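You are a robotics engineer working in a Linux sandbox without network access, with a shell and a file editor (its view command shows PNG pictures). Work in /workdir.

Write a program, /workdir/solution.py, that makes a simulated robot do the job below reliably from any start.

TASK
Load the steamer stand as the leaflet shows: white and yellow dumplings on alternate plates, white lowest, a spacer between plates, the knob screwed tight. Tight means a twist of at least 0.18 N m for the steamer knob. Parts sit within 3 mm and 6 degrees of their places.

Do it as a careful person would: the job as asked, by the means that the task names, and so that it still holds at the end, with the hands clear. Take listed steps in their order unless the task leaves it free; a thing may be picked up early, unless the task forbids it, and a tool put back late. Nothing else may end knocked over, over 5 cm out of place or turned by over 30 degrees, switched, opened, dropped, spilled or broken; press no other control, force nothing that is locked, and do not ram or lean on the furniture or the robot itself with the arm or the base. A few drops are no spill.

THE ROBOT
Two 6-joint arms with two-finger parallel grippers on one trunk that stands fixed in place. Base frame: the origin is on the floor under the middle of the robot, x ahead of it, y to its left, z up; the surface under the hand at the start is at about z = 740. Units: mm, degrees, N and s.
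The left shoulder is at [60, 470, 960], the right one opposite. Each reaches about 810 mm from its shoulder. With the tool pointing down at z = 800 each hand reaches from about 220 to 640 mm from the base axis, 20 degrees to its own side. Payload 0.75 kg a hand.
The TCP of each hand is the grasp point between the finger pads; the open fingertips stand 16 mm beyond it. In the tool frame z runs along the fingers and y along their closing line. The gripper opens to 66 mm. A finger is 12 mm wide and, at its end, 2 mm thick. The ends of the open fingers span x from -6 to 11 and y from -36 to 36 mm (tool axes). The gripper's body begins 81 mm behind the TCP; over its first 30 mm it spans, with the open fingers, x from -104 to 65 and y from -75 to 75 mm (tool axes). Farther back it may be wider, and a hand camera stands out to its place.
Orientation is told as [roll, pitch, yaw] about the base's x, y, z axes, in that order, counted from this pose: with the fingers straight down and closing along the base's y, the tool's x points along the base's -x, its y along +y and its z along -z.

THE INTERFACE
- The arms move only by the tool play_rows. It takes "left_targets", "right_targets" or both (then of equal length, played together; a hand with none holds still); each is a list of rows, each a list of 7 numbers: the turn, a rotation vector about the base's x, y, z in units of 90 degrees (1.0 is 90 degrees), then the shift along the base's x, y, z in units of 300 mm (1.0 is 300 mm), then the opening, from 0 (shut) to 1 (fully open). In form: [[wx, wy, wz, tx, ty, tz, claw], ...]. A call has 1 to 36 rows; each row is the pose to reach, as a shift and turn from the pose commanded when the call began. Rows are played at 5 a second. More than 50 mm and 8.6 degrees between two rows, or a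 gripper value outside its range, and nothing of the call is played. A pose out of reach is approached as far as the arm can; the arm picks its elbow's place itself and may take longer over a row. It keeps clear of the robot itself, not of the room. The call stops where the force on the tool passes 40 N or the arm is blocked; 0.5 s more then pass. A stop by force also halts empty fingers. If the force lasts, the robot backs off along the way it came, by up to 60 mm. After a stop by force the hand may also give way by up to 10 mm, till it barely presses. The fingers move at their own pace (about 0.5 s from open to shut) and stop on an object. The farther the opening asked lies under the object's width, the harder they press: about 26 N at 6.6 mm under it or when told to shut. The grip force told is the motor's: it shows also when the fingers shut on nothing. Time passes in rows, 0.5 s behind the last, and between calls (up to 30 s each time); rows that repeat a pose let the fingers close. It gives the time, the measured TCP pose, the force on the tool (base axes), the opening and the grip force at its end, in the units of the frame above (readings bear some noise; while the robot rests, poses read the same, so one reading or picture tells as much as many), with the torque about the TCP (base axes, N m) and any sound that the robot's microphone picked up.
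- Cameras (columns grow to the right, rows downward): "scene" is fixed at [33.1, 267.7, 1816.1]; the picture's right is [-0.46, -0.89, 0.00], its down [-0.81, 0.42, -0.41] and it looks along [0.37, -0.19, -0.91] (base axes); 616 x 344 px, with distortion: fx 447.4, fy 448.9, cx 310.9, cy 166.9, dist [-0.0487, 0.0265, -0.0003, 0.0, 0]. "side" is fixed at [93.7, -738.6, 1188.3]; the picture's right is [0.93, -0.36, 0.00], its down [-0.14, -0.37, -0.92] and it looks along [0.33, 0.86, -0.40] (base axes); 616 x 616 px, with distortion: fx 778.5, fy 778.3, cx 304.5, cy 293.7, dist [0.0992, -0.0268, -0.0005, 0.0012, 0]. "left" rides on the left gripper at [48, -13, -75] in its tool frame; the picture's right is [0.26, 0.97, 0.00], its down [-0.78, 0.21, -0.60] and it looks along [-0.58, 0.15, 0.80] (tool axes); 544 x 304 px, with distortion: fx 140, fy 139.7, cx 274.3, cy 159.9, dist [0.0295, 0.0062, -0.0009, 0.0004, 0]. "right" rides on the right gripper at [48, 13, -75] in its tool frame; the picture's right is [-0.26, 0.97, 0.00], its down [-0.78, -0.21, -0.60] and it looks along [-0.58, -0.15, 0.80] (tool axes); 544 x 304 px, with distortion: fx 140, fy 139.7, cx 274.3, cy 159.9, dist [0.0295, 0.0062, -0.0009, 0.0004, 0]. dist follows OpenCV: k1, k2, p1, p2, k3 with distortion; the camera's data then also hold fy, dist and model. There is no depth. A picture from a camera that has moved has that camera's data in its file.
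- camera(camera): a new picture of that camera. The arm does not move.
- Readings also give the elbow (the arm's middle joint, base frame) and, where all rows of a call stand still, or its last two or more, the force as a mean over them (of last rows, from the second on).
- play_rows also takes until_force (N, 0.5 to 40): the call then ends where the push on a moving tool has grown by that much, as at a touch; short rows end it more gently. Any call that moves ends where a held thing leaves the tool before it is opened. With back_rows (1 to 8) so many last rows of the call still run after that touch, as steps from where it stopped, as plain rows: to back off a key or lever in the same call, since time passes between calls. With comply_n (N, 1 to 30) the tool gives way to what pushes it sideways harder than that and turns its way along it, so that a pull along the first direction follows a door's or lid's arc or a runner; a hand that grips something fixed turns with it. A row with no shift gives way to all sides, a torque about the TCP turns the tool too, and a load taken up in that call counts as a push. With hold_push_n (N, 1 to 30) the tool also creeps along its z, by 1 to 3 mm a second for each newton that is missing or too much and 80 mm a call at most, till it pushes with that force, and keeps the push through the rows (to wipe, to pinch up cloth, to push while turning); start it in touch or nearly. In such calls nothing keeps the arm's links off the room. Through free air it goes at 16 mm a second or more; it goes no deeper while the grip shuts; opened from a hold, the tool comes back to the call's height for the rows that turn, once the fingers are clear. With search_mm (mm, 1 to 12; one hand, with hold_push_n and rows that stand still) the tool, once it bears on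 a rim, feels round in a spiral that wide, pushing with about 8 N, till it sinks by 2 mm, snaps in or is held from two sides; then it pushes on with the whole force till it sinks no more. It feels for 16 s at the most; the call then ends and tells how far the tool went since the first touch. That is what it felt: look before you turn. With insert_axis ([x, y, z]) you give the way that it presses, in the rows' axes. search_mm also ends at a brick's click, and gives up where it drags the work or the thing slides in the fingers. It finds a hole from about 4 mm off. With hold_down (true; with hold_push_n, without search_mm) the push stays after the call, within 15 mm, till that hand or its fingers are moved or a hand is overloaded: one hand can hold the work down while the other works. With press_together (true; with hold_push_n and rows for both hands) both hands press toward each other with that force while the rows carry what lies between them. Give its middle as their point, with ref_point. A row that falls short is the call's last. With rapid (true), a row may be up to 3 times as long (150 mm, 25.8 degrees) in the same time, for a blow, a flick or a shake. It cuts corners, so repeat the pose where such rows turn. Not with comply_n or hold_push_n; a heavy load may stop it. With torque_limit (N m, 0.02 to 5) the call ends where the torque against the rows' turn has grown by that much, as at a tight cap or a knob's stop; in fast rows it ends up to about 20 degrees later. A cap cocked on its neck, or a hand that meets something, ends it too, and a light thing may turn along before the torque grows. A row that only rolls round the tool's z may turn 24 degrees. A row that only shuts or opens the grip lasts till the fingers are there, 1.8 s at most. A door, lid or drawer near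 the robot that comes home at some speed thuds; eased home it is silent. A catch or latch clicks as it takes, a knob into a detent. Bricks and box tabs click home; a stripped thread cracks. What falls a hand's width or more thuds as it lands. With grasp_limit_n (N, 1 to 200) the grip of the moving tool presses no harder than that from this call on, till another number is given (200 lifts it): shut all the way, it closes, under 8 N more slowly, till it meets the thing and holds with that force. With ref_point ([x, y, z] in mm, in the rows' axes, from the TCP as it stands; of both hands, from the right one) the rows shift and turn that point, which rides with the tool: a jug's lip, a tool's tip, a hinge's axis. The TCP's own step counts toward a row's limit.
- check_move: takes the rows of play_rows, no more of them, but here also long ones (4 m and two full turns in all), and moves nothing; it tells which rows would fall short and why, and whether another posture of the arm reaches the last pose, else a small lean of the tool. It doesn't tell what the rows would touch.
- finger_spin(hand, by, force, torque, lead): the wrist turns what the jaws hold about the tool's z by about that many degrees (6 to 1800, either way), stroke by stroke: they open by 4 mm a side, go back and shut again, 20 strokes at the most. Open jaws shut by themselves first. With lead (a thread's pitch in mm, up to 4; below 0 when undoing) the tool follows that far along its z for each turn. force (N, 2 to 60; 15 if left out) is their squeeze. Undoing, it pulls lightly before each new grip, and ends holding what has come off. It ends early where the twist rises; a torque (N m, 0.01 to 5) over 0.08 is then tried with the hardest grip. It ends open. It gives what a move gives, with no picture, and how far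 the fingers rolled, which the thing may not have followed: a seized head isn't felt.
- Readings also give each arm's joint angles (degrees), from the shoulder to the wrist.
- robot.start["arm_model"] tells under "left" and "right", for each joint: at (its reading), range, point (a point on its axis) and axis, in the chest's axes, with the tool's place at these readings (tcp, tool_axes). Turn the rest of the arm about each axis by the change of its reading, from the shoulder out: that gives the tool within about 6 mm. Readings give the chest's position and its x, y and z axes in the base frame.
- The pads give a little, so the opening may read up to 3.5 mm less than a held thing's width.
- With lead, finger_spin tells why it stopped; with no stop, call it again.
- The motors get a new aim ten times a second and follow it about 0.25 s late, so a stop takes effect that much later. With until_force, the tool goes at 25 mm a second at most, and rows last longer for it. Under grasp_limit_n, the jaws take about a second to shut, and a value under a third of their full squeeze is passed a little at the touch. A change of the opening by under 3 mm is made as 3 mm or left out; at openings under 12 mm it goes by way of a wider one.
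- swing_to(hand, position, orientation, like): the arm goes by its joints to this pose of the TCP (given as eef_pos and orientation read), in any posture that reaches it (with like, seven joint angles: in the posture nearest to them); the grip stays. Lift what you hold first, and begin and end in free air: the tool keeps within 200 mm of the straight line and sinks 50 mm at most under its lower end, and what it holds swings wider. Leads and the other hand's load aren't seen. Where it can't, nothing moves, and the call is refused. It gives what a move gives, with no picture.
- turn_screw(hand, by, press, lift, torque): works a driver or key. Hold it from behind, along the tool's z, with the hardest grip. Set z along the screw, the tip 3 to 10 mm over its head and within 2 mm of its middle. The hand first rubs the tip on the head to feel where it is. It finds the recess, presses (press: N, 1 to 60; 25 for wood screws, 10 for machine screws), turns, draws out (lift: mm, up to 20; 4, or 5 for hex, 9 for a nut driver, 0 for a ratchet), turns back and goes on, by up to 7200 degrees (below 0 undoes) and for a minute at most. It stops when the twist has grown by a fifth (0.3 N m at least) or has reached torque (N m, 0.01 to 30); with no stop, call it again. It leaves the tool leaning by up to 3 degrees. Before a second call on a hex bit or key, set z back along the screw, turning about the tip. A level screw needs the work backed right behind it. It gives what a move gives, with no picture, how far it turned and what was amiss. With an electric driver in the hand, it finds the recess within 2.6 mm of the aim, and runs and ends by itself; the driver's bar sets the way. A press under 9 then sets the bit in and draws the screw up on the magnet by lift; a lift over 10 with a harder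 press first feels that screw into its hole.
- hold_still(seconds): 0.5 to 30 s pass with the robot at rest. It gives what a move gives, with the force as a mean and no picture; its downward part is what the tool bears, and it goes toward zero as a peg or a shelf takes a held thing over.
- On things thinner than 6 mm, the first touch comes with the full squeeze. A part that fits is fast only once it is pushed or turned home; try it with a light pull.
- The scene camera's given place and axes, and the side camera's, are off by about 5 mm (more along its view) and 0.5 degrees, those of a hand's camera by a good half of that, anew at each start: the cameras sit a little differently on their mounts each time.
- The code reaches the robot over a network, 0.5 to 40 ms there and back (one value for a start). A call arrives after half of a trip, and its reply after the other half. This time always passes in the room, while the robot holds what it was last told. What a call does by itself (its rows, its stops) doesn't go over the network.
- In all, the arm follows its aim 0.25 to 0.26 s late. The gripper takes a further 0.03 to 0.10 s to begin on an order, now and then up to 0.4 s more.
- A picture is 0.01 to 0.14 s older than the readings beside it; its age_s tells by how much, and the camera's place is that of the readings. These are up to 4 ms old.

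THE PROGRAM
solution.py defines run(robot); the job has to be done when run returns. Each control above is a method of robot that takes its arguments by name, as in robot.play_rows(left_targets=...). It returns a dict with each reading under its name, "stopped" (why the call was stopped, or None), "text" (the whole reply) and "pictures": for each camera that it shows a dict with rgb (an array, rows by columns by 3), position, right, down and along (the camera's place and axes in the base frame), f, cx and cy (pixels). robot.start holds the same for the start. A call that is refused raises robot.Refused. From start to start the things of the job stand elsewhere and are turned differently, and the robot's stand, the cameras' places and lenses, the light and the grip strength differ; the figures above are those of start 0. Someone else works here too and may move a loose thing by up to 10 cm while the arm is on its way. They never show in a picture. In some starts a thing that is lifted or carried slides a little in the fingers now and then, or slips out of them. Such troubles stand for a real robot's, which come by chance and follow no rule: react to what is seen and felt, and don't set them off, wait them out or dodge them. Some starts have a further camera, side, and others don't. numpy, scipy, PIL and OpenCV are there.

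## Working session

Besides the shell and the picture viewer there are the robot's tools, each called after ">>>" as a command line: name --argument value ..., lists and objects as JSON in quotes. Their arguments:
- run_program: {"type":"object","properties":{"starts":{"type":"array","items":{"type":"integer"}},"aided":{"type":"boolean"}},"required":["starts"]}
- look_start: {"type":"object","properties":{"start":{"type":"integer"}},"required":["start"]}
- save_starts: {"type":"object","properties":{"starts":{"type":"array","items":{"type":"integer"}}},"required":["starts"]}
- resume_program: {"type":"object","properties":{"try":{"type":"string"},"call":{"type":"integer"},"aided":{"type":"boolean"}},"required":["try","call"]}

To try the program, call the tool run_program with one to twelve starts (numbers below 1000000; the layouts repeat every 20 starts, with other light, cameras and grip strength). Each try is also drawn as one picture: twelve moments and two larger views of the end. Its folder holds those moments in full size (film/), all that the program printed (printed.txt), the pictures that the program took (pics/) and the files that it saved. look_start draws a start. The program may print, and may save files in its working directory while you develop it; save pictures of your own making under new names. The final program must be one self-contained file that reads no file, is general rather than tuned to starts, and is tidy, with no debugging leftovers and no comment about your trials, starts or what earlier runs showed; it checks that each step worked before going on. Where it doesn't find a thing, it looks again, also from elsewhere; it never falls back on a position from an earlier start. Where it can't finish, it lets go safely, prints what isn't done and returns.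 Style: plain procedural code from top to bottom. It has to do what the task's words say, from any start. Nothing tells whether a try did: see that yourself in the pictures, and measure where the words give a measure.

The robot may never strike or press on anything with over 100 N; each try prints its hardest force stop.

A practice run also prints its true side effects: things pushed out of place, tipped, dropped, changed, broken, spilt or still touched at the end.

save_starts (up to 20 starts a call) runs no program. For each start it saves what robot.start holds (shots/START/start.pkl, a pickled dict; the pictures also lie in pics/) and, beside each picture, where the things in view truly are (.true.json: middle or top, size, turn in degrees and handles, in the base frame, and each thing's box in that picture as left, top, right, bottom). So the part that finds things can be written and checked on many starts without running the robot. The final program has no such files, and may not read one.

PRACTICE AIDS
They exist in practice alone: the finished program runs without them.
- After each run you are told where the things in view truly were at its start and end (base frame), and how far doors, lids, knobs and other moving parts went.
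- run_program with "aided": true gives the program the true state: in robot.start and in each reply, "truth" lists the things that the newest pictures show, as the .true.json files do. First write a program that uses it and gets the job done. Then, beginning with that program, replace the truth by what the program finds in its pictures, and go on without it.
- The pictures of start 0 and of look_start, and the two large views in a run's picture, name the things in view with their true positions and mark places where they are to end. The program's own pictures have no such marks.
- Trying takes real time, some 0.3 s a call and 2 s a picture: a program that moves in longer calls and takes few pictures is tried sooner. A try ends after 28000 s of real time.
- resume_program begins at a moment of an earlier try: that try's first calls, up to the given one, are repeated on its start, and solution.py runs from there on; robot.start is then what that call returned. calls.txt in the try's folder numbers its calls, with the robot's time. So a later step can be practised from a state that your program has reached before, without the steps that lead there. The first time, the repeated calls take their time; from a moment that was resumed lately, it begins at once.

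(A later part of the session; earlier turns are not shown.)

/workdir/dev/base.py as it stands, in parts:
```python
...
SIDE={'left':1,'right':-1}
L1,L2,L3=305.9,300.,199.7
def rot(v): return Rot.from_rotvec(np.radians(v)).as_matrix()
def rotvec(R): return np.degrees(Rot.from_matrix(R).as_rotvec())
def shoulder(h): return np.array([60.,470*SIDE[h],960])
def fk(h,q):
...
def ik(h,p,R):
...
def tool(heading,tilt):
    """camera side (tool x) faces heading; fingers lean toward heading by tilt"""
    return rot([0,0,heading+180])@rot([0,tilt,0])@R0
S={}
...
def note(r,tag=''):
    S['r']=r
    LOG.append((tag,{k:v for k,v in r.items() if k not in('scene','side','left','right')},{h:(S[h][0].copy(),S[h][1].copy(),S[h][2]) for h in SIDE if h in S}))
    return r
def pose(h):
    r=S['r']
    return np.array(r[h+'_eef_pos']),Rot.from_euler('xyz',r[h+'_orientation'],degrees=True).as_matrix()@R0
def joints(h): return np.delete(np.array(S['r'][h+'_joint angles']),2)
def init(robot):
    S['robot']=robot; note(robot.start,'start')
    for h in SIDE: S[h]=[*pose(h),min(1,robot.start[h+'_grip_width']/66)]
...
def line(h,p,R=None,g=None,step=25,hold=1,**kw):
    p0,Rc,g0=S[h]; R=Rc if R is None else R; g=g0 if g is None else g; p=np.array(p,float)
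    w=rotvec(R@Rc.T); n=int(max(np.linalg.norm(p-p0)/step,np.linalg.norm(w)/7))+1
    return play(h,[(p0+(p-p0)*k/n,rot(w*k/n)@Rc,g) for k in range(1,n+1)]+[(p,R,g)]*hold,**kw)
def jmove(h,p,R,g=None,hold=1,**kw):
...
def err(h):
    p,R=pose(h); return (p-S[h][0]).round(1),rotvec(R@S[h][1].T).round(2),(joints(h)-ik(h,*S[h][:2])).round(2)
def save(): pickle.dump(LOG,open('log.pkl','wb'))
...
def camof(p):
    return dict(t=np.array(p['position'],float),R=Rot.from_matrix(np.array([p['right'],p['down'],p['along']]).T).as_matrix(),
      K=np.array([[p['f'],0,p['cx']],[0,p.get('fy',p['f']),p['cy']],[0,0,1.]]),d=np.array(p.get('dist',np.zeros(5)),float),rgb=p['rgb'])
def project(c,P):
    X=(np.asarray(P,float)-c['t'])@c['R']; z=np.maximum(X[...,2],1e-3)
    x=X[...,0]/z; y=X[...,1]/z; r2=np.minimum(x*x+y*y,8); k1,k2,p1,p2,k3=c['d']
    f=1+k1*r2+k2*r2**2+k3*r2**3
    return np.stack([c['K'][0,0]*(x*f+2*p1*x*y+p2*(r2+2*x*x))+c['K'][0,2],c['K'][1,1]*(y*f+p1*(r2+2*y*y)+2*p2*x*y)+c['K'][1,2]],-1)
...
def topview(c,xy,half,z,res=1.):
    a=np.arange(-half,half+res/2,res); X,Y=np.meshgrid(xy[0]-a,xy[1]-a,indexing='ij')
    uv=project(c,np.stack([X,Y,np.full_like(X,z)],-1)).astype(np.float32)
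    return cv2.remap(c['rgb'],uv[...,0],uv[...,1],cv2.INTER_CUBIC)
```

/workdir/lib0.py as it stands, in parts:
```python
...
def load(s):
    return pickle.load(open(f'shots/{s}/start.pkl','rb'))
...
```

```bash
cd /workdir; python3 -c "
import sys; sys.path.insert(0,'dev')
from base import *
np.set_printoptions(suppress=True,precision=1,linewidth=200)
L=pickle.load(open('runs/004_start0/log.pkl','rb'))
ims=[]
for t,r,c in L:
    if t=='left':
        S['r']=r; q=joints(t); print(len(ims),q,q-ik(t,*c[t][:2]),pose(t)[0]-c[t][0],np.array(r[t+'_contact_force'])); ims.append(r['pictures'][t]['rgb'])
seen=set()
for t,r,c in L:
    for x in r.get('truth',[]):
        k=(x['name'],tuple(x['centre']))
        if k not in seen and 'dumpling'!=x['name'][-8:] and 'spacer' not in x['name']: seen.add(k); print({a:b for a,b in x.items() if a!='box'})
cv2.imwrite('v/a.png',np.vstack([np.hstack(ims[k:k+6:2]) for k in range(0,24,6)])[...,::-1])
"
```

```text
0 [  34.5    3.   111.    -0.7   67.4 -161.3] [ 0.4  0.2 -1.9 -0.7  3.1  0.6] [-0.2 -0.2  7.8] [ 1.4 -0.8  4.8]
1 [  57.7   30.2   69.   -16.4   70.7 -124.2] [ 0.2  1.3 -3.5  0.5  3.9 -0.8] [-1.  -1.2  4.8] [ 1.7 -2.3  5.9]
2 [  11.     1.1  118.8  -20.4   51.6 -114.2] [ 0.1  0.1 -2.2  1.4  3.6 -1.3] [ 0.  -0.6  8.3] [1.4 0.6 4.3]
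3 [   7.5   -0.4  136.8    0.2   44.8 -110.9] [-0.2 -0.8 -1.3  0.2  3.4 -0.5] [-0.1  0.4  8.5] [ 2.2 -0.1  5.6]
4 [  77.6   -1.1  118.3  -43.5   44.1 -104.6] [-0.  -0.3 -1.7  2.7  2.7 -2.9] [0.6 1.6 7.2] [-0.2 -1.4  6. ]
5 [ 65.9  34.3  68.9 -40.1  76.8 -87.8] [-0.   0.7 -2.5  1.5  3.  -2.1] [-2.1  0.4  4.5] [ 0.7 -1.4  4.6]
6 [ 55.2  19.4  86.9 -18.9  80.  -73.3] [-0.4  0.4 -1.8  1.1  2.3 -1.4] [-0.2  0.4  5.3] [ 0.9 -2.5  5. ]
7 [ 52.   -5.4 146.7 -27.7  45.  -64.2] [-0.8 -1.5 -1.6  3.   3.1 -3.9] [ 1.4 -0.9  9.9] [ 1.1 -1.3  7. ]
8 [ 19.6   5.9 130.1 -20.7  55.3 -51.9] [-0.9 -1.3 -1.1  2.1  2.6 -3. ] [-0.6  0.9  9.9] [ 1.7 -1.2  5.6]
9 [  6.3  -2.  126.6   1.4  55.7 -45.4] [-0.8 -1.  -0.9  1.4  2.2 -1.8] [-0.6  0.2  9. ] [ 1.2 -1.2  6.4]
10 [ 40.1   3.2 108.3 -10.9  84.8 -35.9] [-0.8 -0.6 -1.1  1.2  1.8 -1.6] [-0.3  0.8  8.7] [ 0.4 -2.2  5.6]
11 [ 59.4  14.4 126.6 -34.5  67.5 -35.6] [-1.  -1.4 -0.5  1.5  1.1 -2.1] [0.5 1.3 7.3] [ 1.1 -2.4  5.2]
12 [ 54.    9.7  97.5 -10.6  89.5 -34.3] [-0.5 -0.2 -1.5  0.9  1.8 -0.9] [ 0.4 -0.5  7.9] [ 1.4 -0.5  5.7]
13 [ 34.4  12.3 130.7 -35.2  65.8 -34.9] [-0.7 -1.7 -1.2  2.2  2.1 -2.9] [ 0.4 -1.  10.5] [ 1.2 -0.6  5.7]
14 [ 35.6  20.  103.3 -21.2  90.9 -29.7] [-0.7 -0.7 -0.8  0.8  1.4 -1.1] [0.6 0.7 7.9] [1.2 0.  5.2]
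15 [ 39.4  12.3 110.3 -20.7  91.4 -29.6] [-0.9 -0.9 -1.   1.   1.4 -1.4] [0.8 0.3 8.8] [ 1.7 -1.5  4. ]
16 [ 64.9  19.   91.4 -16.8 105.5 -26.2] [-0.5 -0.4 -1.4  0.6  1.5 -0.7] [ 1.1 -0.9  8.7] [ 1.5 -1.8  5.2]
17 [ 44.9   3.9 116.2 -15.5  96.3 -22.7] [-0.6 -0.9 -1.2  0.7  1.6 -1.1] [ 0.4 -0.9  8.9] [ 0.6 -1.9  5.3]
18 [-14.6   5.2 130.7  24.7  77.3  26.5] [-0.4 -2.  -0.2 -0.1  1.1  0.7] [0.7 1.6 9. ] [1.9 1.2 5.4]
19 [-10.2   7.7 131.6  27.8  72.7  27.9] [-0.5 -2.7  0.6 -0.3  0.8  0.7] [-1.4  2.   9.6] [1.8 1.5 5.9]
20 [ 19.   -3.1 134.    0.2  47.8  45.2] [-0.4 -2.2  0.4  0.2  0.5 -0.4] [-0.4  1.7  8.6] [0.8 0.  5.8]
21 [ 21.8   3.8 111.1  18.   74.4  56.7] [ 0.1 -1.5 -0.1 -0.5  0.7  0.5] [-0.8  1.4  8.9] [0.8 0.  5.7]
22 [ 30.1 -15.4 127.3  -0.2  66.9  68.2] [ 0.  -1.8 -0.4 -0.2  1.   0.2] [-0.6  0.8 10. ] [0.9 0.7 6.3]
23 [  2.8  -0.8 111.8  -0.6  68.   75.1] [ 0.4 -1.1 -0.4 -0.6  0.6  0.5] [ 0.6 -0.8  8.7] [ 0.5 -0.1  5.6]
24 [ 37.    8.5 106.4  43.5  62.2  82.9] [ 0.4 -1.2 -0.3 -1.6 -0.1  1.8] [-0.1  1.3  6.4] [ 1.7 -0.2  5.3]
25 [ 46.   -0.8 108.9  -0.8  71.4 107.9] [ 0.3 -0.9 -0.7 -0.8  1.1  0.2] [0.4 1.1 8.8] [-0.7  0.1  5.3]
26 [ 38.6  14.2  94.   17.1  61.3 117.4] [ 0.5 -0.7 -0.7 -2.   0.9  1.7] [0.2 1.4 6.8] [ 1.3 -1.6  5.5]
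27 [ 12.  -12.2 124.6  -1.3  67.5 138.4] [ 0.9 -0.6 -1.4 -1.3  1.9  1.1] [0.9 0.1 9.7] [ 0.1 -1.9  5.8]
28 [ 46.2  11.5  94.3  -1.4  74.7 148.2] [ 0.4 -0.1 -1.3 -1.4  1.9  0.7] [1.  1.7 6.8] [ 1.4 -0.9  6.3]
29 [ 31.2  16.1 105.8  -1.5  58.7 158.1] [ 0.8 -0.3 -1.3 -1.5  2.2  1.3] [ 0.3 -0.9  7.6] [ 1.8 -1.4  5.8]
{'name': 'steamer stand', 'centre': [384.0, 64.0, 826.0], 'size': [132.0, 132.0, 173.0], 'yaw': -95.0, 'tilt': 0, 'foot_top_z': [740.0, 913.0]}
{'name': 'steamer plate', 'centre': [266.0, 275.0, 754.0], 'size': [151.0, 149.0, 29.0], 'yaw': -90.0, 'tilt': 0, 'foot_top_z': [740.0, 769.0]}
{'name': 'steamer plate', 'centre': [457.0, 266.0, 754.0], 'size': [151.0, 149.0, 29.0], 'yaw': -60.0, 'tilt': 0, 'foot_top_z': [740.0, 769.0]}
{'name': 'steamer plate', 'centre': [258.0, 474.0, 754.0], 'size': [151.0, 149.0, 29.0], 'yaw': -40.0, 'tilt': 0, 'foot_top_z': [740.0, 769.0]}
```

View /workdir/v/a.png

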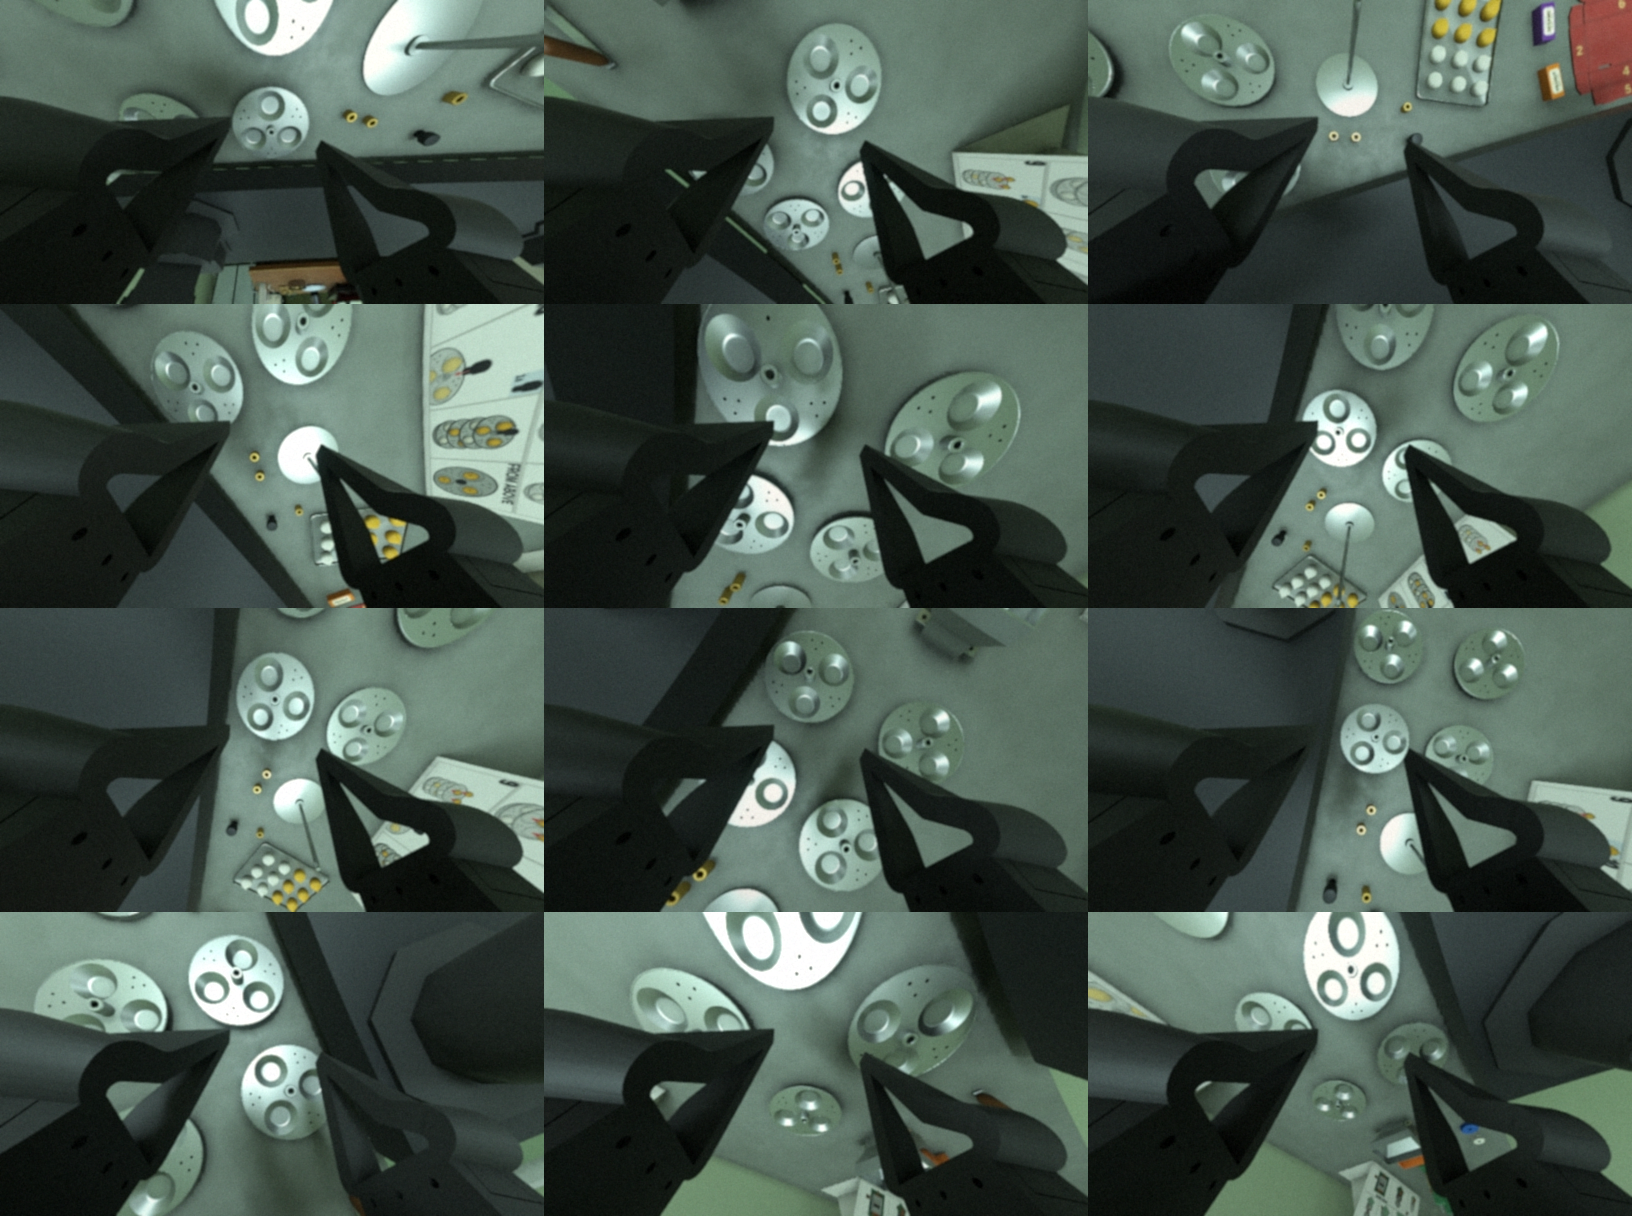

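```bash
cd /workdir; cat > dev/vis0.py <<'E'
import sys; sys.path.insert(0,'dev')
from base import *
from scipy.ndimage import map_coordinates
from scipy.optimize import least_squares
np.set_printoptions(suppress=True,precision=2,linewidth=200)
def ring(c,r,n):
    a=np.arange(n)*2*np.pi/n; u=np.c_[np.cos(a),np.sin(a),0*a]
    return np.c_[np.array(c,float)+r*u,u]
def platemodel(x,y,yaw,z=754.,rw=26.7,dw=43.,rr=75.):
    L=[ring([x,y,z],rr,72)]
    for k in range(3):
        a=np.radians(yaw+120*k); L.append(ring([x+dw*np.cos(a),y+dw*np.sin(a),z],rw,36))
    return np.vstack(L)
def plateholes(x,y,yaw,z=754.,r1=48,r2=61,da=8):
    return np.array([[x+r*np.cos(np.radians(yaw+60+120*k+d)),y+r*np.sin(np.radians(yaw+60+120*k+d)),z] for k in range(3) for r,d in((r1,0),(r2,-da),(r2,da))])
def moved(c,x):
    d=dict(c); d['t']=c['t']+x[:3]; d['R']=rot(x[3:6])@c['R']; return d
def gray(c): return cv2.GaussianBlur(np.sqrt(c['rgb'].astype(np.float32).mean(2)+5)*16,(0,0),.6)
def samp(g,uv,o=1): return map_coordinates(g,[uv[...,1],uv[...,0]],order=o,mode='constant')
def edges(c,g,ok,M,reach):
    uv=project(c,M[:,:3]); tg=project(c,M[:,:3]+.1*np.cross([0,0,1],M[:,3:]))-uv
    n=np.c_[-tg[:,1],tg[:,0]]; n/=np.linalg.norm(n,axis=1)[:,None]+1e-9
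    s=np.arange(-reach,reach+.01,.25)
    P=uv[:,None]+s[None,:,None]*n[:,None]
    G=np.abs(samp(g,P+.5*n[:,None],3)-samp(g,P-.5*n[:,None],3))
    k=np.argmax(G,1); i=np.arange(len(k))
    good=(samp(ok,P).min(1)>.99)&(k>0)&(k<len(s)-1)&(G[i,k]>2.5)
    k=np.clip(k,1,len(s)-2); a,b,d=G[i,k-1],G[i,k],G[i,k+1]
    off=s[k]+.25*.5*(a-d)/np.minimum(a-2*b+d,-1e-6)*good
    return uv+off[:,None]*n,n,good
def dots(c,g,ok,H,reach):
    D=cv2.GaussianBlur(g,(0,0),1.8)-cv2.GaussianBlur(g,(0,0),.5)
    uv=project(c,H); s=np.arange(-reach,reach+.01,.1); o=np.stack(np.meshgrid(s,s),-1).reshape(-1,2)
    V=samp(D,uv[:,None]+o,3); k=V.argmax(1); i=np.arange(len(k))
    return uv+o[k],(V[i,k]>4)&(np.abs(o[k]).max(1)<reach-.05)&(samp(ok,uv)>.99)
def coarse(c,g,ok,M):
    gs=cv2.GaussianBlur(g,(0,0),1.2); gx=cv2.Sobel(gs,-1,1,0)/8; gy=cv2.Sobel(gs,-1,0,1)/8; m=gx*gx+gy*gy+4
    A=(gx*gx-gy*gy)/m*ok; B=2*gx*gy/m*ok
    def score(x):
        d=moved(c,x); uv=project(d,M[:,:3]); t=project(d,M[:,:3]+.1*np.cross([0,0,1],M[:,3:]))-uv; t/=np.linalg.norm(t,axis=1)[:,None]+1e-9
        return -(samp(A,uv)*(t[:,0]**2-t[:,1]**2)+samp(B,uv)*2*t[:,0]*t[:,1]).sum()
    rng=np.random.default_rng(0); mu=np.zeros(6); C=np.diag([8,8,6,3,3,3.])**2
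    for it in range(9):
        X=rng.multivariate_normal(mu,C,500 if it<2 else 150); sc=np.array([score(x) for x in X]); E=X[np.argsort(-sc)[:15]]
        mu=E.mean(0); C=.8*np.cov(E.T)+.2*C
    return E[0],sc.max()
def fitcam(c,ok,plates,x=None):
    g=gray(c); M=np.vstack([platemodel(*p) for p in plates]); H=np.vstack([plateholes(*p) for p in plates])
    if x is None: x,sc=coarse(c,g,ok,M[::2])
    for reach in (3,2,1.5):
        d=moved(c,x); T,n,gd=edges(d,g,ok,M,reach); U,gh=dots(d,g,ok,H,2.)
        if gd.sum()<40: return None
        f=lambda x: np.r_[((project(moved(c,x),M[gd,:3])-T[gd])*n[gd]).sum(1),2*(project(moved(c,x),H[gh])-U[gh]).ravel()]
        s=least_squares(f,x,loss='cauchy',f_scale=.3); x=s.x
    return dict(x=x,T=T,n=n,gd=gd,U=U,gh=gh,res=np.median(np.abs(s.fun)))
def freemask(ims):
    m=np.percentile(np.array([i.mean(2) for i in ims]),80,axis=0)>85
    return cv2.erode(m.astype(np.uint8),np.ones((5,5))).astype(np.float32)
E
cat > dev/a1.py <<'E'
from vis0 import *
L=pickle.load(open('runs/004_start0/log.pkl','rb'))
c=camof(L[-1][1]['pictures']['scene'])
cv2.imwrite('v/a.png',topview(c,(400,100),500,754,1)[...,::-1])
pl=[(266,275,0),(457,266,30),(258,474,50)]
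out=[]
for h in ('left','right'):
    V=[r for t,r,_ in L if t==h]; ok=freemask([r['pictures'][h]['rgb'] for r in V]); np.save(f'dev/ok_{h}.npy',ok)
    for r in V:
        S['r']=r; c=camof(r['pictures'][h]); f=fitcam(c,ok,pl)
        if f is None: continue
        p,R=pose(h); x=f['x']; tcp=x[:3]+(rot(x[3:])-np.eye(3))@(p-c['t'])
        print(h,joints(h),'cam',x,'tcp',tcp,f['gd'].sum(),f['gh'].sum(),round(f['res'],2)); out.append((h,r,f))
pickle.dump(out,open('dev/a1.pkl','wb'))
E
time python3 dev/a1.py
```

```text
left [  34.5    3.   111.    -0.7   67.4 -161.3] cam [ 0.15  2.45  1.02 -3.66  2.26  0.44] tcp [-2.76 -2.68  3.12] 246 15 0.25
left [  57.7   30.2   69.   -16.4   70.7 -124.2] cam [ 1.64  7.38 -0.3  -2.12  3.27 -0.61] tcp [-3.4   4.46  1.52] 148 9 0.22
left [  11.     1.1  118.8  -20.4   51.6 -114.2] cam [-2.87  2.22  0.64 -2.55  0.81  0.88] tcp [-3.71 -1.76  1.87] 261 11 0.27
left [   7.5   -0.4  136.8    0.2   44.8 -110.9] cam [-0.9   2.82 -1.61 -3.3   0.29  1.75] tcp [ 0.3  -1.78  1.4 ] 323 14 0.3
left [  77.6   -1.1  118.3  -43.5   44.1 -104.6] cam [ 3.88 10.37 -2.26 -0.22  2.91  1.25] tcp [-0.3  10.05 -2.24] 182 9 0.18
left [ 65.9  34.3  68.9 -40.1  76.8 -87.8] cam [ 5.85  8.35 -4.61 -0.61  4.44  0.34] tcp [-1.08  7.45 -5.25] 200 9 0.19
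left [ 55.2  19.4  86.9 -18.9  80.  -73.3] cam [ 0.85  4.78 -2.34 -2.    3.89 -0.07] tcp [-5.08  1.77 -0.92] 255 15 0.19
left [ 52.   -5.4 146.7 -27.7  45.  -64.2] cam [-3.25  5.07 -1.89 -1.33  2.66  2.03] tcp [-6.44  2.75 -0.94] 318 16 0.25
left [ 19.6   5.9 130.1 -20.7  55.3 -51.9] cam [-2.48  3.04 -2.39 -3.11  1.9   1.92] tcp [-4.64 -1.28 -1.62] 353 21 0.27
left [  6.3  -2.  126.6   1.4  55.7 -45.4] cam [ 0.62  1.89  0.8  -3.62  0.42  1.04] tcp [ 0.67 -2.07  2.57] 329 14 0.25
left [ 40.1   3.2 108.3 -10.9  84.8 -35.9] cam [-1.49  2.03 -0.25 -3.19  3.16  0.26] tcp [-6.21 -2.77  0.12] 321 18 0.29
left [ 59.4  14.4 126.6 -34.5  67.5 -35.6] cam [-2.64  6.05 -2.11 -0.8   3.82  2.52] tcp [-8.76  5.36 -3.  ] 364 21 0.28
left [ 54.    9.7  97.5 -10.6  89.5 -34.3] cam [ 1.58  4.08  0.93 -2.67  4.39 -0.06] tcp [-5.13 -0.    1.29] 340 18 0.22
left [ 34.4  12.3 130.7 -35.2  65.8 -34.9] cam [-4.08  4.59 -2.77 -2.28  3.14  2.61] tcp [-9.36  1.47 -3.62] 296 11 0.25
left [ 35.6  20.  103.3 -21.2  90.9 -29.7] cam [-0.44  4.97 -1.73 -3.7   3.7   1.55] tcp [-6.57 -0.7  -2.8 ] 385 24 0.24
left [ 39.4  12.3 110.3 -20.7  91.4 -29.6] cam [-1.33  3.84 -2.04 -3.37  3.83  1.47] tcp [-7.6  -1.31 -3.01] 419 20 0.26
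left [ 64.9  19.   91.4 -16.8 105.5 -26.2] cam [ 4.41  5.93  1.68 -2.14  5.74  0.66] tcp [-4.67  2.68  0.53] 420 22 0.25
left [ 44.9   3.9 116.2 -15.5  96.3 -22.7] cam [-0.6   2.94 -1.19 -3.32  4.11  1.27] tcp [-7.3  -2.15 -2.21] 418 21 0.26
left [-14.6   5.2 130.7  24.7  77.3  26.5] cam [ 5.6   6.23  5.42 -4.45 -1.92  2.21] tcp [ 8.76 -1.26  5.28] 416 24 0.29
left [-10.2   7.7 131.6  27.8  72.7  27.9] cam [ 5.95  6.3   5.24 -4.41 -1.66  2.43] tcp [ 8.74 -1.21  5.18] 392 22 0.26
left [ 19.   -3.1 134.    0.2  47.8  45.2] cam [ 1.96  3.43  4.42 -3.72  1.38  1.38] tcp [-0.61 -0.64  1.54] 274 12 0.27
left [ 21.8   3.8 111.1  18.   74.4  56.7] cam [ 2.33  7.66  8.63 -5.25  0.95  0.46] tcp [ 0.72 -0.35  6.78] 283 12 0.27
left [ 30.1 -15.4 127.3  -0.2  66.9  68.2] cam [-2.39  2.11  6.04 -3.85  1.91  0.16] tcp [-5.05 -2.97  2.55] 339 18 0.26
left [  2.8  -0.8 111.8  -0.6  68.   75.1] cam [-3.43  8.12  8.09 -5.3  -0.44  0.13] tcp [-2.95  0.99  3.76] 176 9 0.16
left [ 37.    8.5 106.4  43.5  62.2  82.9] cam [ 7.82 10.   11.71 -4.82  1.21  0.95] tcp [ 6.08  2.26 12.69] 325 18 0.22
left [ 46.   -0.8 108.9  -0.8  71.4 107.9] cam [-1.35  5.83  7.58 -3.72  3.08 -0.12] tcp [-5.39  0.81  4.03] 355 11 0.21
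left [ 38.6  14.2  94.   17.1  61.3 117.4] cam [ 2.16  8.71  9.31 -4.2   1.72 -0.01] tcp [-0.47  2.28  8.28] 376 11 0.22
left [ 12.  -12.2 124.6  -1.3  67.5 138.4] cam [-2.09  2.94  3.64 -4.61  0.54  0.27] tcp [-2.95 -3.38  1.62] 327 15 0.23
left [ 46.2  11.5  94.3  -1.4  74.7 148.2] cam [ 0.79  7.13  6.9  -4.1   3.36 -0.16] tcp [-3.53  1.79  5.22] 408 13 0.21
left [ 31.2  16.1 105.8  -1.5  58.7 158.1] cam [ 1.43  6.4   3.89 -4.1   2.04  0.93] tcp [-1.73  0.37  3.2 ] 367 16 0.27
right [  45.6    7.5  106.9  -12.8   27.7 -162.4] cam [-2.93  9.26 -2.98 -2.   -2.4   3.21] tcp [-0.01  6.36 -3.33] 430 26 0.25
right [  57.2   19.6   83.2  -15.8   66.  -127.8] cam [-2.61  6.21 -2.05 -1.51 -2.44  2.94] tcp [ 0.86  2.88 -3.04] 351 23 0.21
right [  62.3   -5.1  122.3  -33.7   31.9 -129.2] cam [-3.93  8.51 -2.16 -1.55 -2.57  3.48] tcp [-0.81  6.34 -2.36] 411 26 0.24
right [  77.8   36.5   63.2  -30.7   53.5 -128. ] cam [-5.54  8.18 -3.72 -1.28 -2.93  2.87] tcp [-1.69  6.36 -3.86] 468 24 0.15
right [  76.8   23.2   86.   -35.2   46.  -120.7] cam [-5.38  8.47 -2.84 -1.29 -2.76  3.24] tcp [-1.88  6.66 -2.98] 469 27 0.18
right [  68.    48.7   39.5  -19.7   87.3 -111.9] cam [-3.27  5.73 -2.96 -1.35 -2.52  2.49] tcp [ 0.36  2.93 -3.82] 245 12 0.18
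right [  78.3    9.5  107.8  -45.    40.4 -107.9] cam [-5.24  8.5  -2.27 -1.28 -2.65  3.56] tcp [-2.18  6.95 -2.32] 435 27 0.23
right [  62.2   16.2   98.   -44.3   48.3 -103.6] cam [-1.42  9.2  -1.52 -1.9  -2.13  3.56] tcp [ 1.15  7.08 -1.42] 260 16 0.21
right [  84.3   29.1   75.7  -41.7   63.8 -100.4] cam [-5.16  7.54 -2.68 -1.27 -2.75  3.1 ] tcp [-1.64  6.18 -2.44] 440 25 0.18
right [ 45.5  29.9  69.8  -1.4  81.6 -80.3] cam [-17.52 -11.32   9.55  -1.89  -3.81   1.43] tcp [-13.34 -14.29   7.17] 274 3 0.4
right [ 66.7  16.1 105.3 -47.   63.  -74.2] cam [-5.22 11.26 10.59 -2.29  0.02  2.2 ] tcp [-5.44  8.35 10.39] 95 3 0.33
right [ 58.7  28.7  66.8  -1.4  84.9 -68.2] cam [-4.37  4.85 -2.14 -1.41 -3.01  2.49] tcp [-2.11  2.25 -4.01] 266 4 0.27
right [56.9 30.9 65.2  0.4 85.8 44.2] cam [-19.5   17.47  -2.63  -3.87  -5.05   1.72] tcp [-12.79  13.97   2.14] 68 3 0.23
right [64.8 35.  55.5  0.8 92.1 50.9] cam [-4.59  5.56 -9.85 -1.59 -2.63  2.27] tcp [-0.94  5.34 -7.55] 140 9 0.2
right [54.2 24.  84.  43.3 65.6 89.5] cam [-7.48  6.51 -9.8  -1.15 -2.73  2.32] tcp [ -3.36   4.09 -10.6 ] 291 18 0.17
right [67.4 29.6 68.   1.2 83.6 95.5] cam [ -4.24   5.65 -12.58  -1.23  -2.54   2.33] tcp [  0.49   5.49 -10.25] 91 6 0.26
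right [ 54.5   3.  114.6  40.6  33.4 116.6] cam [-1.78 16.7   5.07 -3.44 -2.46  3.08] tcp [ 1.42 10.88  3.99] 146 9 0.28
right [ 40.9  13.8  98.3  36.5  38.3 120.9] cam [-3.65 10.11 -3.73 -2.39 -2.53  2.65] tcp [-0.41  6.16 -4.58] 264 14 0.25
real	0m49.560s
user	0m49.019s
sys	0m0.509s
```

View /workdir/v/a.png

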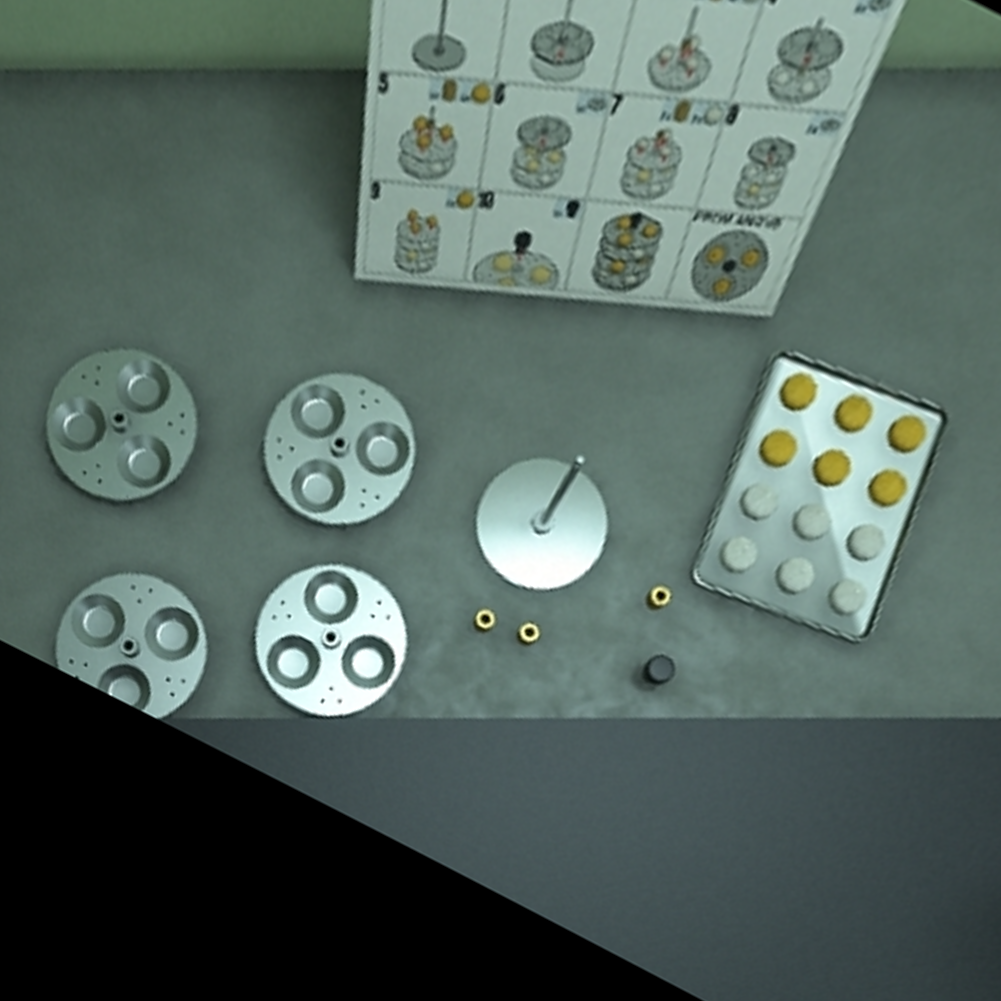

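```bash
cd /workdir; cat > dev/a2.py <<'E'
from vis0 import *
from scipy.sparse import lil_matrix
out=[o for o in pickle.load(open('dev/a1.pkl','rb')) if o[2]['gh'].sum()>=9 and o[2]['gd'].sum()>147]
pl=np.array([(266,275,0),(457,266,30),(258,474,50),(481,483,90)],float)
geo=np.array([26.7,43,75,48,61,8,0])
C=[camof(r['pictures'][h]) for h,r,f in out]; X=np.array([f['x'] for h,r,f in out])
OK={h:np.load(f'dev/ok_{h}.npy') for h in SIDE}
def mod(pl,geo):
    M=np.vstack([platemodel(*p,754,*geo[:3]) for p in pl]); M.reshape(4,-1,6)[:,:72,2]+=geo[6]
    return M,np.vstack([plateholes(*p,754,*geo[3:6]) for p in pl])
pl0=pl.copy()
for it in range(4):
    M,H=mod(pl,geo); obs=[]
    for c,x,o in zip(C,X,out):
        d=moved(c,x); g=gray(c); obs.append(edges(d,g,OK[o[0]],M,2 if it<2 else 1.25)+dots(d,g,OK[o[0]],H,2. if it<2 else 1.2))
    def f(z,parts=False):
        M,H=mod(z[:12].reshape(4,3),z[12:19]); R=[]
        for c,x,(T,n,gd,U,gh) in zip(C,z[19:].reshape(-1,6),obs):
            d=moved(c,x); R.append(np.r_[((project(d,M[gd,:3])-T[gd])*n[gd]).sum(1),2*(project(d,H[gh])-U[gh]).ravel()])
        R.append(np.tile((z[:12].reshape(4,3)-pl0)[:3,:2].ravel()*.3,100))
        return R if parts else np.concatenate(R)
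    z=np.r_[pl.ravel(),geo,X.ravel()]
    for k in range(4):
        R=f(z,1); r=np.concatenate(R); idx=np.concatenate([np.full(len(a),i) for i,a in enumerate(R)])
        J=np.zeros((len(r),len(z)))
        for j in range(19): e=z.copy(); e[j]+=1e-3; J[:,j]=(f(e)-r)/1e-3
        m=idx<len(C)
        for j in range(6): e=z.copy(); e[19+j::6]+=1e-3; J[np.where(m)[0],19+6*idx[m]+j]=((f(e)-r)/1e-3)[m]
        w=1/(1+(r/.25)**2); z=z-np.linalg.solve(J.T@(J*w[:,None]),J.T@(w*r))
    pl=z[:12].reshape(4,3); geo=z[12:19]; X=z[19:].reshape(-1,6); print(pl.ravel(),geo,np.median(abs(r)))
pickle.dump((out,X,pl,geo),open('dev/a2.pkl','wb'))
E
time python3 dev/a2.py
cat > dev/a3.py <<'E'
from vis0 import *
out,X,pl,geo=pickle.load(open('dev/a2.pkl','rb'))
def chain(h,q):
    s=SIDE[h]; A=rot([0,0,-s*q[0]]); Sh=shoulder(h); E=Sh+A@rot([0,q[1]-78.75,0])@[L1,0,0]; F=A@rot([0,q[1]+q[2]-90,0]); W=E+F@[L2,0,0]
    G=F@rot([-s*q[3],0,0]); p,R=fk(h,q)
    return np.array([Sh,Sh,E,W,W,W]),np.array([[0,0,-s],A[:,1],A[:,1],-s*F[:,0],G[:,1],-s*R[:,2]]),p,R
def grav(h,q):
    P,A,p,R=chain(h,q)
    ms=[(.8,P[1]+.68*(P[2]-P[1]),1),(.8,P[2]+.58*(P[3]-P[2]),2),(.85,P[3]+95*R[:,2]-10*R[:,0],5)]
    return np.array([sum(m*9.81e-3*np.cross(c-P[j],[0,0,-1])@A[j] for m,c,k in ms if k>=j) for j in range(6)])
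if __name__=='__main__':
  for h in SIDE:
    D=[]
    for (hh,r,f),x in zip(out,X):
        if hh!=h: continue
        S['r']=r; p,R=pose(h); c=camof(r['pictures'][h]); q=ik(h,p,R); d=moved(c,x)
        D.append((q,R.T@(c['t']-p),R.T@c['R'],d['t'],d['R'],grav(h,q)))
    print(np.mean([d[1] for d in D],0),np.std([d[1] for d in D],0),np.mean([rotvec(d[2]) for d in D],0))
    def f(z):
        o=[]
        for q,tc,Rc,t,Rw,g in D:
            p,R=fk(h,q+z[:6]+z[12:18]*g+z[24:30]*np.tanh(g/.03)); B=rot(z[21:24]); p=shoulder(h)+B@(p-shoulder(h))+z[18:21]; R=B@R
            o.append(np.r_[p+R@(tc+z[6:9])-t,3*rotvec(R@rot(z[9:12])@Rc@Rw.T)])
        return np.array(o)
    for name,on in (('off+cam',[1,1,0,0,0]),('+sag',[1,1,1,0,0]),('+base',[1,1,1,1,0]),('sag+lash',[1,1,1,0,1]),('all',[1,1,1,1,1])):
        on=np.repeat(on,6); s=least_squares(lambda z:np.r_[f(z*on).ravel(),z*.1],np.zeros(30),loss='soft_l1')
        print(h,name,f(s.x*on).std(0)); print(s.x.reshape(5,6)[on[::6]>0])
E
python3 dev/a3.py
```

```text
[265.94 274.95  -0.06 457.01 266.05  29.98 258.05 474.    49.88 481.75 483.07  90.61] [26.61 43.03 75.54 48.04 61.05  7.98 -0.69] 0.2135590699358579
[265.93 274.94  -0.06 457.01 266.06  29.97 258.06 474.    49.86 481.79 483.02  90.64] [26.61 43.03 75.61 48.04 61.06  7.98 -0.93] 0.21130279392157603
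[265.93 274.93  -0.07 457.01 266.07  29.97 258.07 474.    49.84 481.77 482.99  90.65] [26.61 43.02 75.63 48.04 61.06  7.98 -0.93] 0.2052769833821202
[265.92 274.93  -0.06 457.01 266.07  29.98 258.07 474.    49.84 481.75 482.97  90.65] [26.61 43.02 75.63 48.03 61.06  7.98 -0.93] 0.20371468860930012
[ 48.18 -13.39 -75.52] [0.11 0.19 0.13] [-31.15 -23.97  72.39]
left off+cam [1.81 0.97 1.17 0.67 0.89 0.34]
[[-2.04 -0.56  0.16  4.64  0.24 -2.68]
 [-1.33  2.   -0.53 -0.3   0.34  0.88]]
left +sag [1.73 0.93 1.05 0.71 0.84 0.33]
[[-2.04 -0.    0.24  4.61  0.21 -2.82]
 [-1.21  1.89 -0.9  -0.29  0.36  0.73]
 [ 0.   -0.09 -0.02  0.48  0.15 -0.45]]
left +base [0.93 0.92 0.67 0.55 0.44 0.25]
[[-0.68 -0.26  0.12  4.34  0.22 -1.64]
 [-0.63  2.01 -1.7  -0.02  0.34  1.15]
 [-0.   -0.02 -0.06 -0.03  0.1  -0.11]
 [ 0.59  3.65 -0.4  -0.3   0.37  0.68]]
left sag+lash [1.74 0.97 1.04 0.65 0.79 0.37]
[[-2.04  0.    0.11  4.62  0.22 -2.76]
 [-1.14  1.77 -0.94 -0.29  0.41  0.63]
 [-0.   -0.09 -0.02  0.8   0.74 -0.1 ]
 [-0.    0.    0.11 -0.04 -0.15 -3.71]]
left all [0.95 0.93 0.66 0.53 0.42 0.25]
[[-0.68 -0.12  0.05  4.34  0.22 -1.64]
 [-0.6   1.99 -1.69 -0.02  0.36  1.13]
 [-0.   -0.02 -0.05  0.19  0.27 -0.03]
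 [ 0.53  3.6  -0.38 -0.31  0.36  0.69]
 [ 0.   -0.12  0.05 -0.04 -0.04 -0.94]]
[ 46.86  12.47 -76.03] [0.19 0.13 0.16] [-25.65 -33.31 100.75]
right off+cam [0.89 0.61 1.69 0.74 0.19 0.19]
[[ 1.16  0.62 -0.05 -2.48 -0.7  -0.15]
 [ 0.78  1.03  1.85 -0.22  0.21 -1.09]]
right +sag [0.83 0.58 1.66 0.74 0.21 0.21]
[[ 1.17  0.27 -0.21 -2.5  -0.71 -0.14]
 [ 0.35  0.91  2.48 -0.21  0.12 -1.1 ]
 [ 0.    0.04  0.04 -0.2   0.19  0.04]]
right +base [0.49 0.33 0.81 0.39 0.18 0.1 ]
[[ 0.4   0.13  0.23 -2.01 -0.53 -0.23]
 [ 0.58  1.39  1.38  0.44 -0.   -1.19]
 [ 0.    0.   -0.04 -0.52 -0.15 -0.12]
 [-0.96  2.45 -1.45 -0.58 -0.64  0.4 ]]
right sag+lash [0.79 0.56 1.64 0.8  0.22 0.26]
[[ 1.16  0.13 -0.08 -2.47 -0.86 -0.17]
 [ 0.27  0.84  2.53 -0.18  0.13 -1.08]
 [ 0.    0.04  0.03 -0.1   0.02  0.  ]
 [-0.    0.13 -0.08 -0.05  0.23  0.15]]
right all [0.51 0.32 0.8  0.38 0.17 0.07]
[[ 0.4   0.05  0.09 -2.01 -0.41 -0.19]
 [ 0.58  1.45  1.33  0.42 -0.04 -1.2 ]
 [-0.    0.01 -0.03 -0.57 -0.07 -0.01]
 [-0.96  2.53 -1.81 -0.56 -0.65  0.4 ]
 [ 0.    0.05  0.09 -0.   -0.15 -0.46]]
real	0m14.739s
user	0m16.530s
sys	0m0.652s
```

```bash
cd /workdir; cat > dev/a4.py <<'E'
from a3 import *
L=pickle.load(open('runs/004_start0/log.pkl','rb'))
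prev={}
for a,b in zip(L[:-2],L[2:]):
    if b[0] in SIDE: prev[(b[0],b[1]['clock'])]=a[1]
for h in SIDE:
    D=[]
    for (hh,r,f),x in zip(out,X):
        if hh!=h: continue
        S['r']=prev[(h,r['clock'])]; qp=joints(h)
        S['r']=r; p,R=pose(h); c=camof(r['pictures'][h]); q=ik(h,p,R); d=moved(c,x)
        D.append((q,R.T@(c['t']-p),R.T@c['R'],d['t'],d['R'],grav(h,q),np.clip(q-qp,-1,1)))
    qm=np.mean([d[0] for d in D],0)
    names=['off','cam','baseT','baseR','sag','lash','gain','dir','len','sq']
    def f(z):
        o=[]; z=z.reshape(-1,6)
        for q,tc,Rc,t,Rw,g,dr in D:
            P,A,p,R=chain(h,q+z[0]+z[4]*g+z[5]*np.tanh(g/.03)+z[6]*(q-qm)/100+z[7]*dr+z[9]*(np.cos(np.radians(q-qm))-1)); B=rot(z[3,:3])
            p=p+z[8,0]*(P[2]-P[1])/L1+z[8,1]*(P[3]-P[2])/L2+z[8,2]*A[1]
            p=shoulder(h)+B@(p-shoulder(h))+z[2,:3]; R=B@R
            o.append(np.r_[p+R@(tc+z[1,:3])-t,3*rotvec(R@rot(z[1,3:])@Rc@Rw.T)])
        return np.array(o)
    for use in (['baseT'],['baseR'],['baseT','baseR'],['gain'],['baseT','gain'],['baseT','baseR','gain'],['baseT','baseR','dir'],['baseT','baseR','len'],['baseT','baseR','gain','sq']):
        on=np.repeat([n in use+['off','cam'] for n in names],6)
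        def g(y): z=np.zeros(len(on)); z[on]=y; return f(z)
        s=least_squares(lambda y:np.r_[g(y).ravel(),y*.1],np.zeros(on.sum()),loss='soft_l1')
        print(h,use,g(s.x).std(0))
        if use in (['baseT','baseR'],['baseT','baseR','gain']): print(s.x.reshape(-1,6))
        if use==['baseT','baseR'] and h=='left': print(np.c_[[d[0] for d in D],g(s.x)])
E
python3 dev/a4.py
```

```text
left ['baseT'] [0.96 0.98 1.19 0.58 0.69 0.36]
left ['baseR'] [1.76 1.   0.74 0.56 0.55 0.26]
left ['baseT', 'baseR'] [0.93 0.94 0.71 0.54 0.45 0.25]
[[-0.68 -0.39 -0.04  4.31  0.2  -1.59]
 [-0.62  1.98 -1.66 -0.    0.35  1.19]
 [ 0.59  3.57 -0.4  -0.   -0.   -0.  ]
 [-0.34  0.39  0.68  0.    0.    0.  ]]
[[  34.5     2.99  110.98   -0.65   67.39 -161.25   -0.28   -0.26   -0.33   -0.07   -0.3    -0.23]
 [  57.63   30.17   69.11  -16.27   70.72 -124.29    2.72   -2.03   -2.68    1.37    0.75    0.61]
 [  10.92    1.03  118.82  -20.37   51.65 -114.24    1.3     0.82   -0.74   -0.26    0.48   -0.34]
 [   7.5    -0.35  136.77    0.25   44.82 -110.78    0.24   -0.46    0.31    0.39   -0.13    0.  ]
 [  77.53   -1.06  118.29  -43.4    44.06 -104.68   -1.      1.5    -0.18   -0.49   -0.56   -0.8 ]
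 [  65.9    34.33   68.86  -40.04   76.83  -87.69   -0.63    0.79    1.31   -0.52   -0.33   -0.44]
 [  55.14   19.37   86.92  -18.81   80.02  -73.29    2.87    3.2     1.07   -1.97    1.42    0.15]
 [  51.95   -5.39  146.67  -27.63   44.97  -64.09    0.16   -0.07   -0.09   -0.32    0.08    0.14]
 [  19.56    5.89  130.16  -20.63   55.24  -51.88   -0.15   -0.16    0.07    0.08   -0.24   -0.09]
 [   6.32   -1.99  126.62    1.37   55.66  -45.27    0.22    0.1     0.15    0.24    0.16    0.14]
 [  40.05    3.13  108.34  -10.92   84.72  -35.87   -1.35   -0.09   -0.42   -0.02   -0.64   -0.11]
 [  59.4    14.39  126.63  -34.48   67.45  -35.57    0.13   -0.21    0.21   -0.41    0.12    0.04]
 [  53.99    9.75   97.51  -10.55   89.52  -34.27    0.05    0.09   -0.46   -0.08   -0.12    0.05]
 [  34.34   12.33  130.71  -35.18   65.79  -34.9    -0.04   -0.24    0.26    0.     -0.1     0.23]
 [  35.64   19.95  103.3   -21.23   90.83  -29.64    0.06   -0.76    0.48    0.35    0.04    0.1 ]
 [  39.43   12.31  110.28  -20.69   91.4   -29.57    0.37   -0.38    0.6     0.12    0.17    0.22]
 [  64.89   18.89   91.47  -16.75  105.45  -26.17   -0.17    0.17   -0.15   -0.14   -0.02    0.08]
 [  44.87    3.85  116.28  -15.44   96.28  -22.66   -0.36   -0.37    0.45    0.02    0.14    0.32]
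 [ -14.54    5.24  130.75   24.62   77.23   26.52   -0.2    -0.14   -0.05   -0.16   -0.27    0.24]
 [ -10.17    7.71  131.59   27.76   72.63   28.     -0.3     0.31    0.21   -0.14   -0.45    0.14]
 [  19.01   -3.08  134.08    0.18   47.72   45.29   -0.05    0.19    0.65    0.18    0.32    0.03]
 [  21.81    3.8   111.06   17.96   74.42   56.82    0.22   -1.84   -0.34    0.66    0.13   -0.03]
 [  30.11  -15.44  127.39   -0.16   66.81   68.16   -0.1    -0.3    -0.42    0.15   -0.08    0.08]
 [   2.87   -0.81  111.82   -0.71   67.98   75.23    0.32    0.91    0.4    -0.53    0.42    0.11]
 [  37.04    8.47  106.46   43.42   62.16   83.04   -0.88    0.32    0.05   -0.25   -0.71   -0.09]
 [  45.98   -0.81  108.92   -0.83   71.4   107.94    0.98    1.01   -0.23   -0.6     0.4    -0.04]
 [  38.56   14.26   93.95   17.14   61.4   117.41    1.16   -0.13   -0.45   -0.03    0.35   -0.03]
 [  11.96  -12.21  124.63   -1.3    67.58  138.45   -1.18    0.82    0.51   -0.58   -0.65    0.09]
 [  46.24   11.51   94.41   -1.45   74.63  148.32   -0.16   -0.81   -1.22    0.63   -0.36   -0.2 ]
 [  31.17   16.06  105.84   -1.47   58.77  158.13   -0.8    -0.66   -0.25    0.2    -0.33   -0.23]]
left ['gain'] [1.51 1.   1.15 0.67 0.91 0.5 ]
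left ['baseT', 'gain'] [0.97 0.97 1.03 0.6  0.57 0.32]
left ['baseT', 'baseR', 'gain'] [0.95 0.93 0.68 0.54 0.43 0.25]
[[-0.67 -0.29 -0.14  4.33  0.19 -1.6 ]
 [-0.64  2.01 -1.7  -0.01  0.34  1.18]
 [ 0.17  3.94 -0.21  0.   -0.    0.  ]
 [-0.31  0.39  0.67  0.   -0.   -0.  ]
 [-0.17 -0.1   0.15  0.13  0.04  0.01]]
left ['baseT', 'baseR', 'dir'] [0.94 0.93 0.68 0.51 0.47 0.24]
left ['baseT', 'baseR', 'len'] [0.9  0.92 0.69 0.54 0.44 0.25]
left ['baseT', 'baseR', 'gain', 'sq'] [0.96 0.92 0.68 0.54 0.43 0.25]
right ['baseT'] [0.46 0.45 1.72 0.7  0.18 0.19]
right ['baseR'] [0.78 0.41 0.87 0.36 0.23 0.12]
right ['baseT', 'baseR'] [0.49 0.33 0.84 0.38 0.17 0.11]
[[ 0.4   0.31  0.17 -2.03 -0.61 -0.18]
 [ 0.71  1.42  1.63  0.42  0.16 -1.25]
 [-1.2   2.61 -0.25 -0.    0.    0.  ]
 [-0.47 -0.66  0.4   0.    0.    0.  ]]
right ['gain'] [0.52 0.6  1.62 0.67 0.22 0.34]
right ['baseT', 'gain'] [0.44 0.39 1.67 0.53 0.22 0.23]
right ['baseT', 'baseR', 'gain'] [0.47 0.31 0.79 0.39 0.17 0.15]
[[ 0.41  0.14  0.09 -2.07 -0.55 -0.13]
 [ 0.62  1.3   1.51  0.44  0.01 -1.27]
 [-0.82  2.41 -1.2  -0.   -0.   -0.  ]
 [-0.61 -0.64  0.41  0.   -0.   -0.  ]
 [ 0.09  0.25  0.28  0.45  0.44 -0.03]]
right ['baseT', 'baseR', 'dir'] [0.5  0.32 0.82 0.39 0.18 0.11]
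right ['baseT', 'baseR', 'len'] [0.4  0.3  0.85 0.38 0.16 0.13]
right ['baseT', 'baseR', 'gain', 'sq'] [0.44 0.25 0.74 0.42 0.18 0.16]
```

```bash
cd /workdir; cat > dev/e3.py <<'E'
def run(robot):
    np.set_printoptions(suppress=True,precision=2,linewidth=200)
    init(robot)
    h='left'
    def show(t): print(t,S['r']['clock'],*err(h),S['r'][h+'_contact_force'],S['r'][h+'_ft_torque'])
    jmove('right',[250,-500,1000],tool(180,0))
    line(h,S[h][0],hold=0); show('zero')
    print(robot.check_move(left_targets=[[0,0,0,2,0,0,1]])['text'])
    for P,R in (([384,40,950],tool(-15,40)),([400,20,950],tool(180,0))):
        jmove(h,np.add(P,[0,0,50]),R,hold=0); show('arr')
        line(h,P,hold=0); show('down')
        for i in range(3): note(robot.hold_still(seconds=.5)); show('hold')
        for i in range(3): line(h,P,hold=0); show('same')
        line(h,P,hold=10); show('same10')
        for ax in range(3):
            for d in (1,1,1,3,-1,-1,-1,-3,-10,10):
                p0=pose(h)[0]
                line(h,S[h][0]+d*np.eye(3)[ax],hold=0); show(f'{"xyz"[ax]} {d} {pose(h)[0]-p0}')
        for i in range(2): note(robot.hold_still(seconds=2)); show('hold')
        line(h,np.add(P,[0,0,50]),hold=0); show('up')
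        for i in range(3): line(h,S[h][0],hold=0); show('same')
    save()
E
cat dev/base.py dev/e3.py > solution.py
```

```text
(no output)
```

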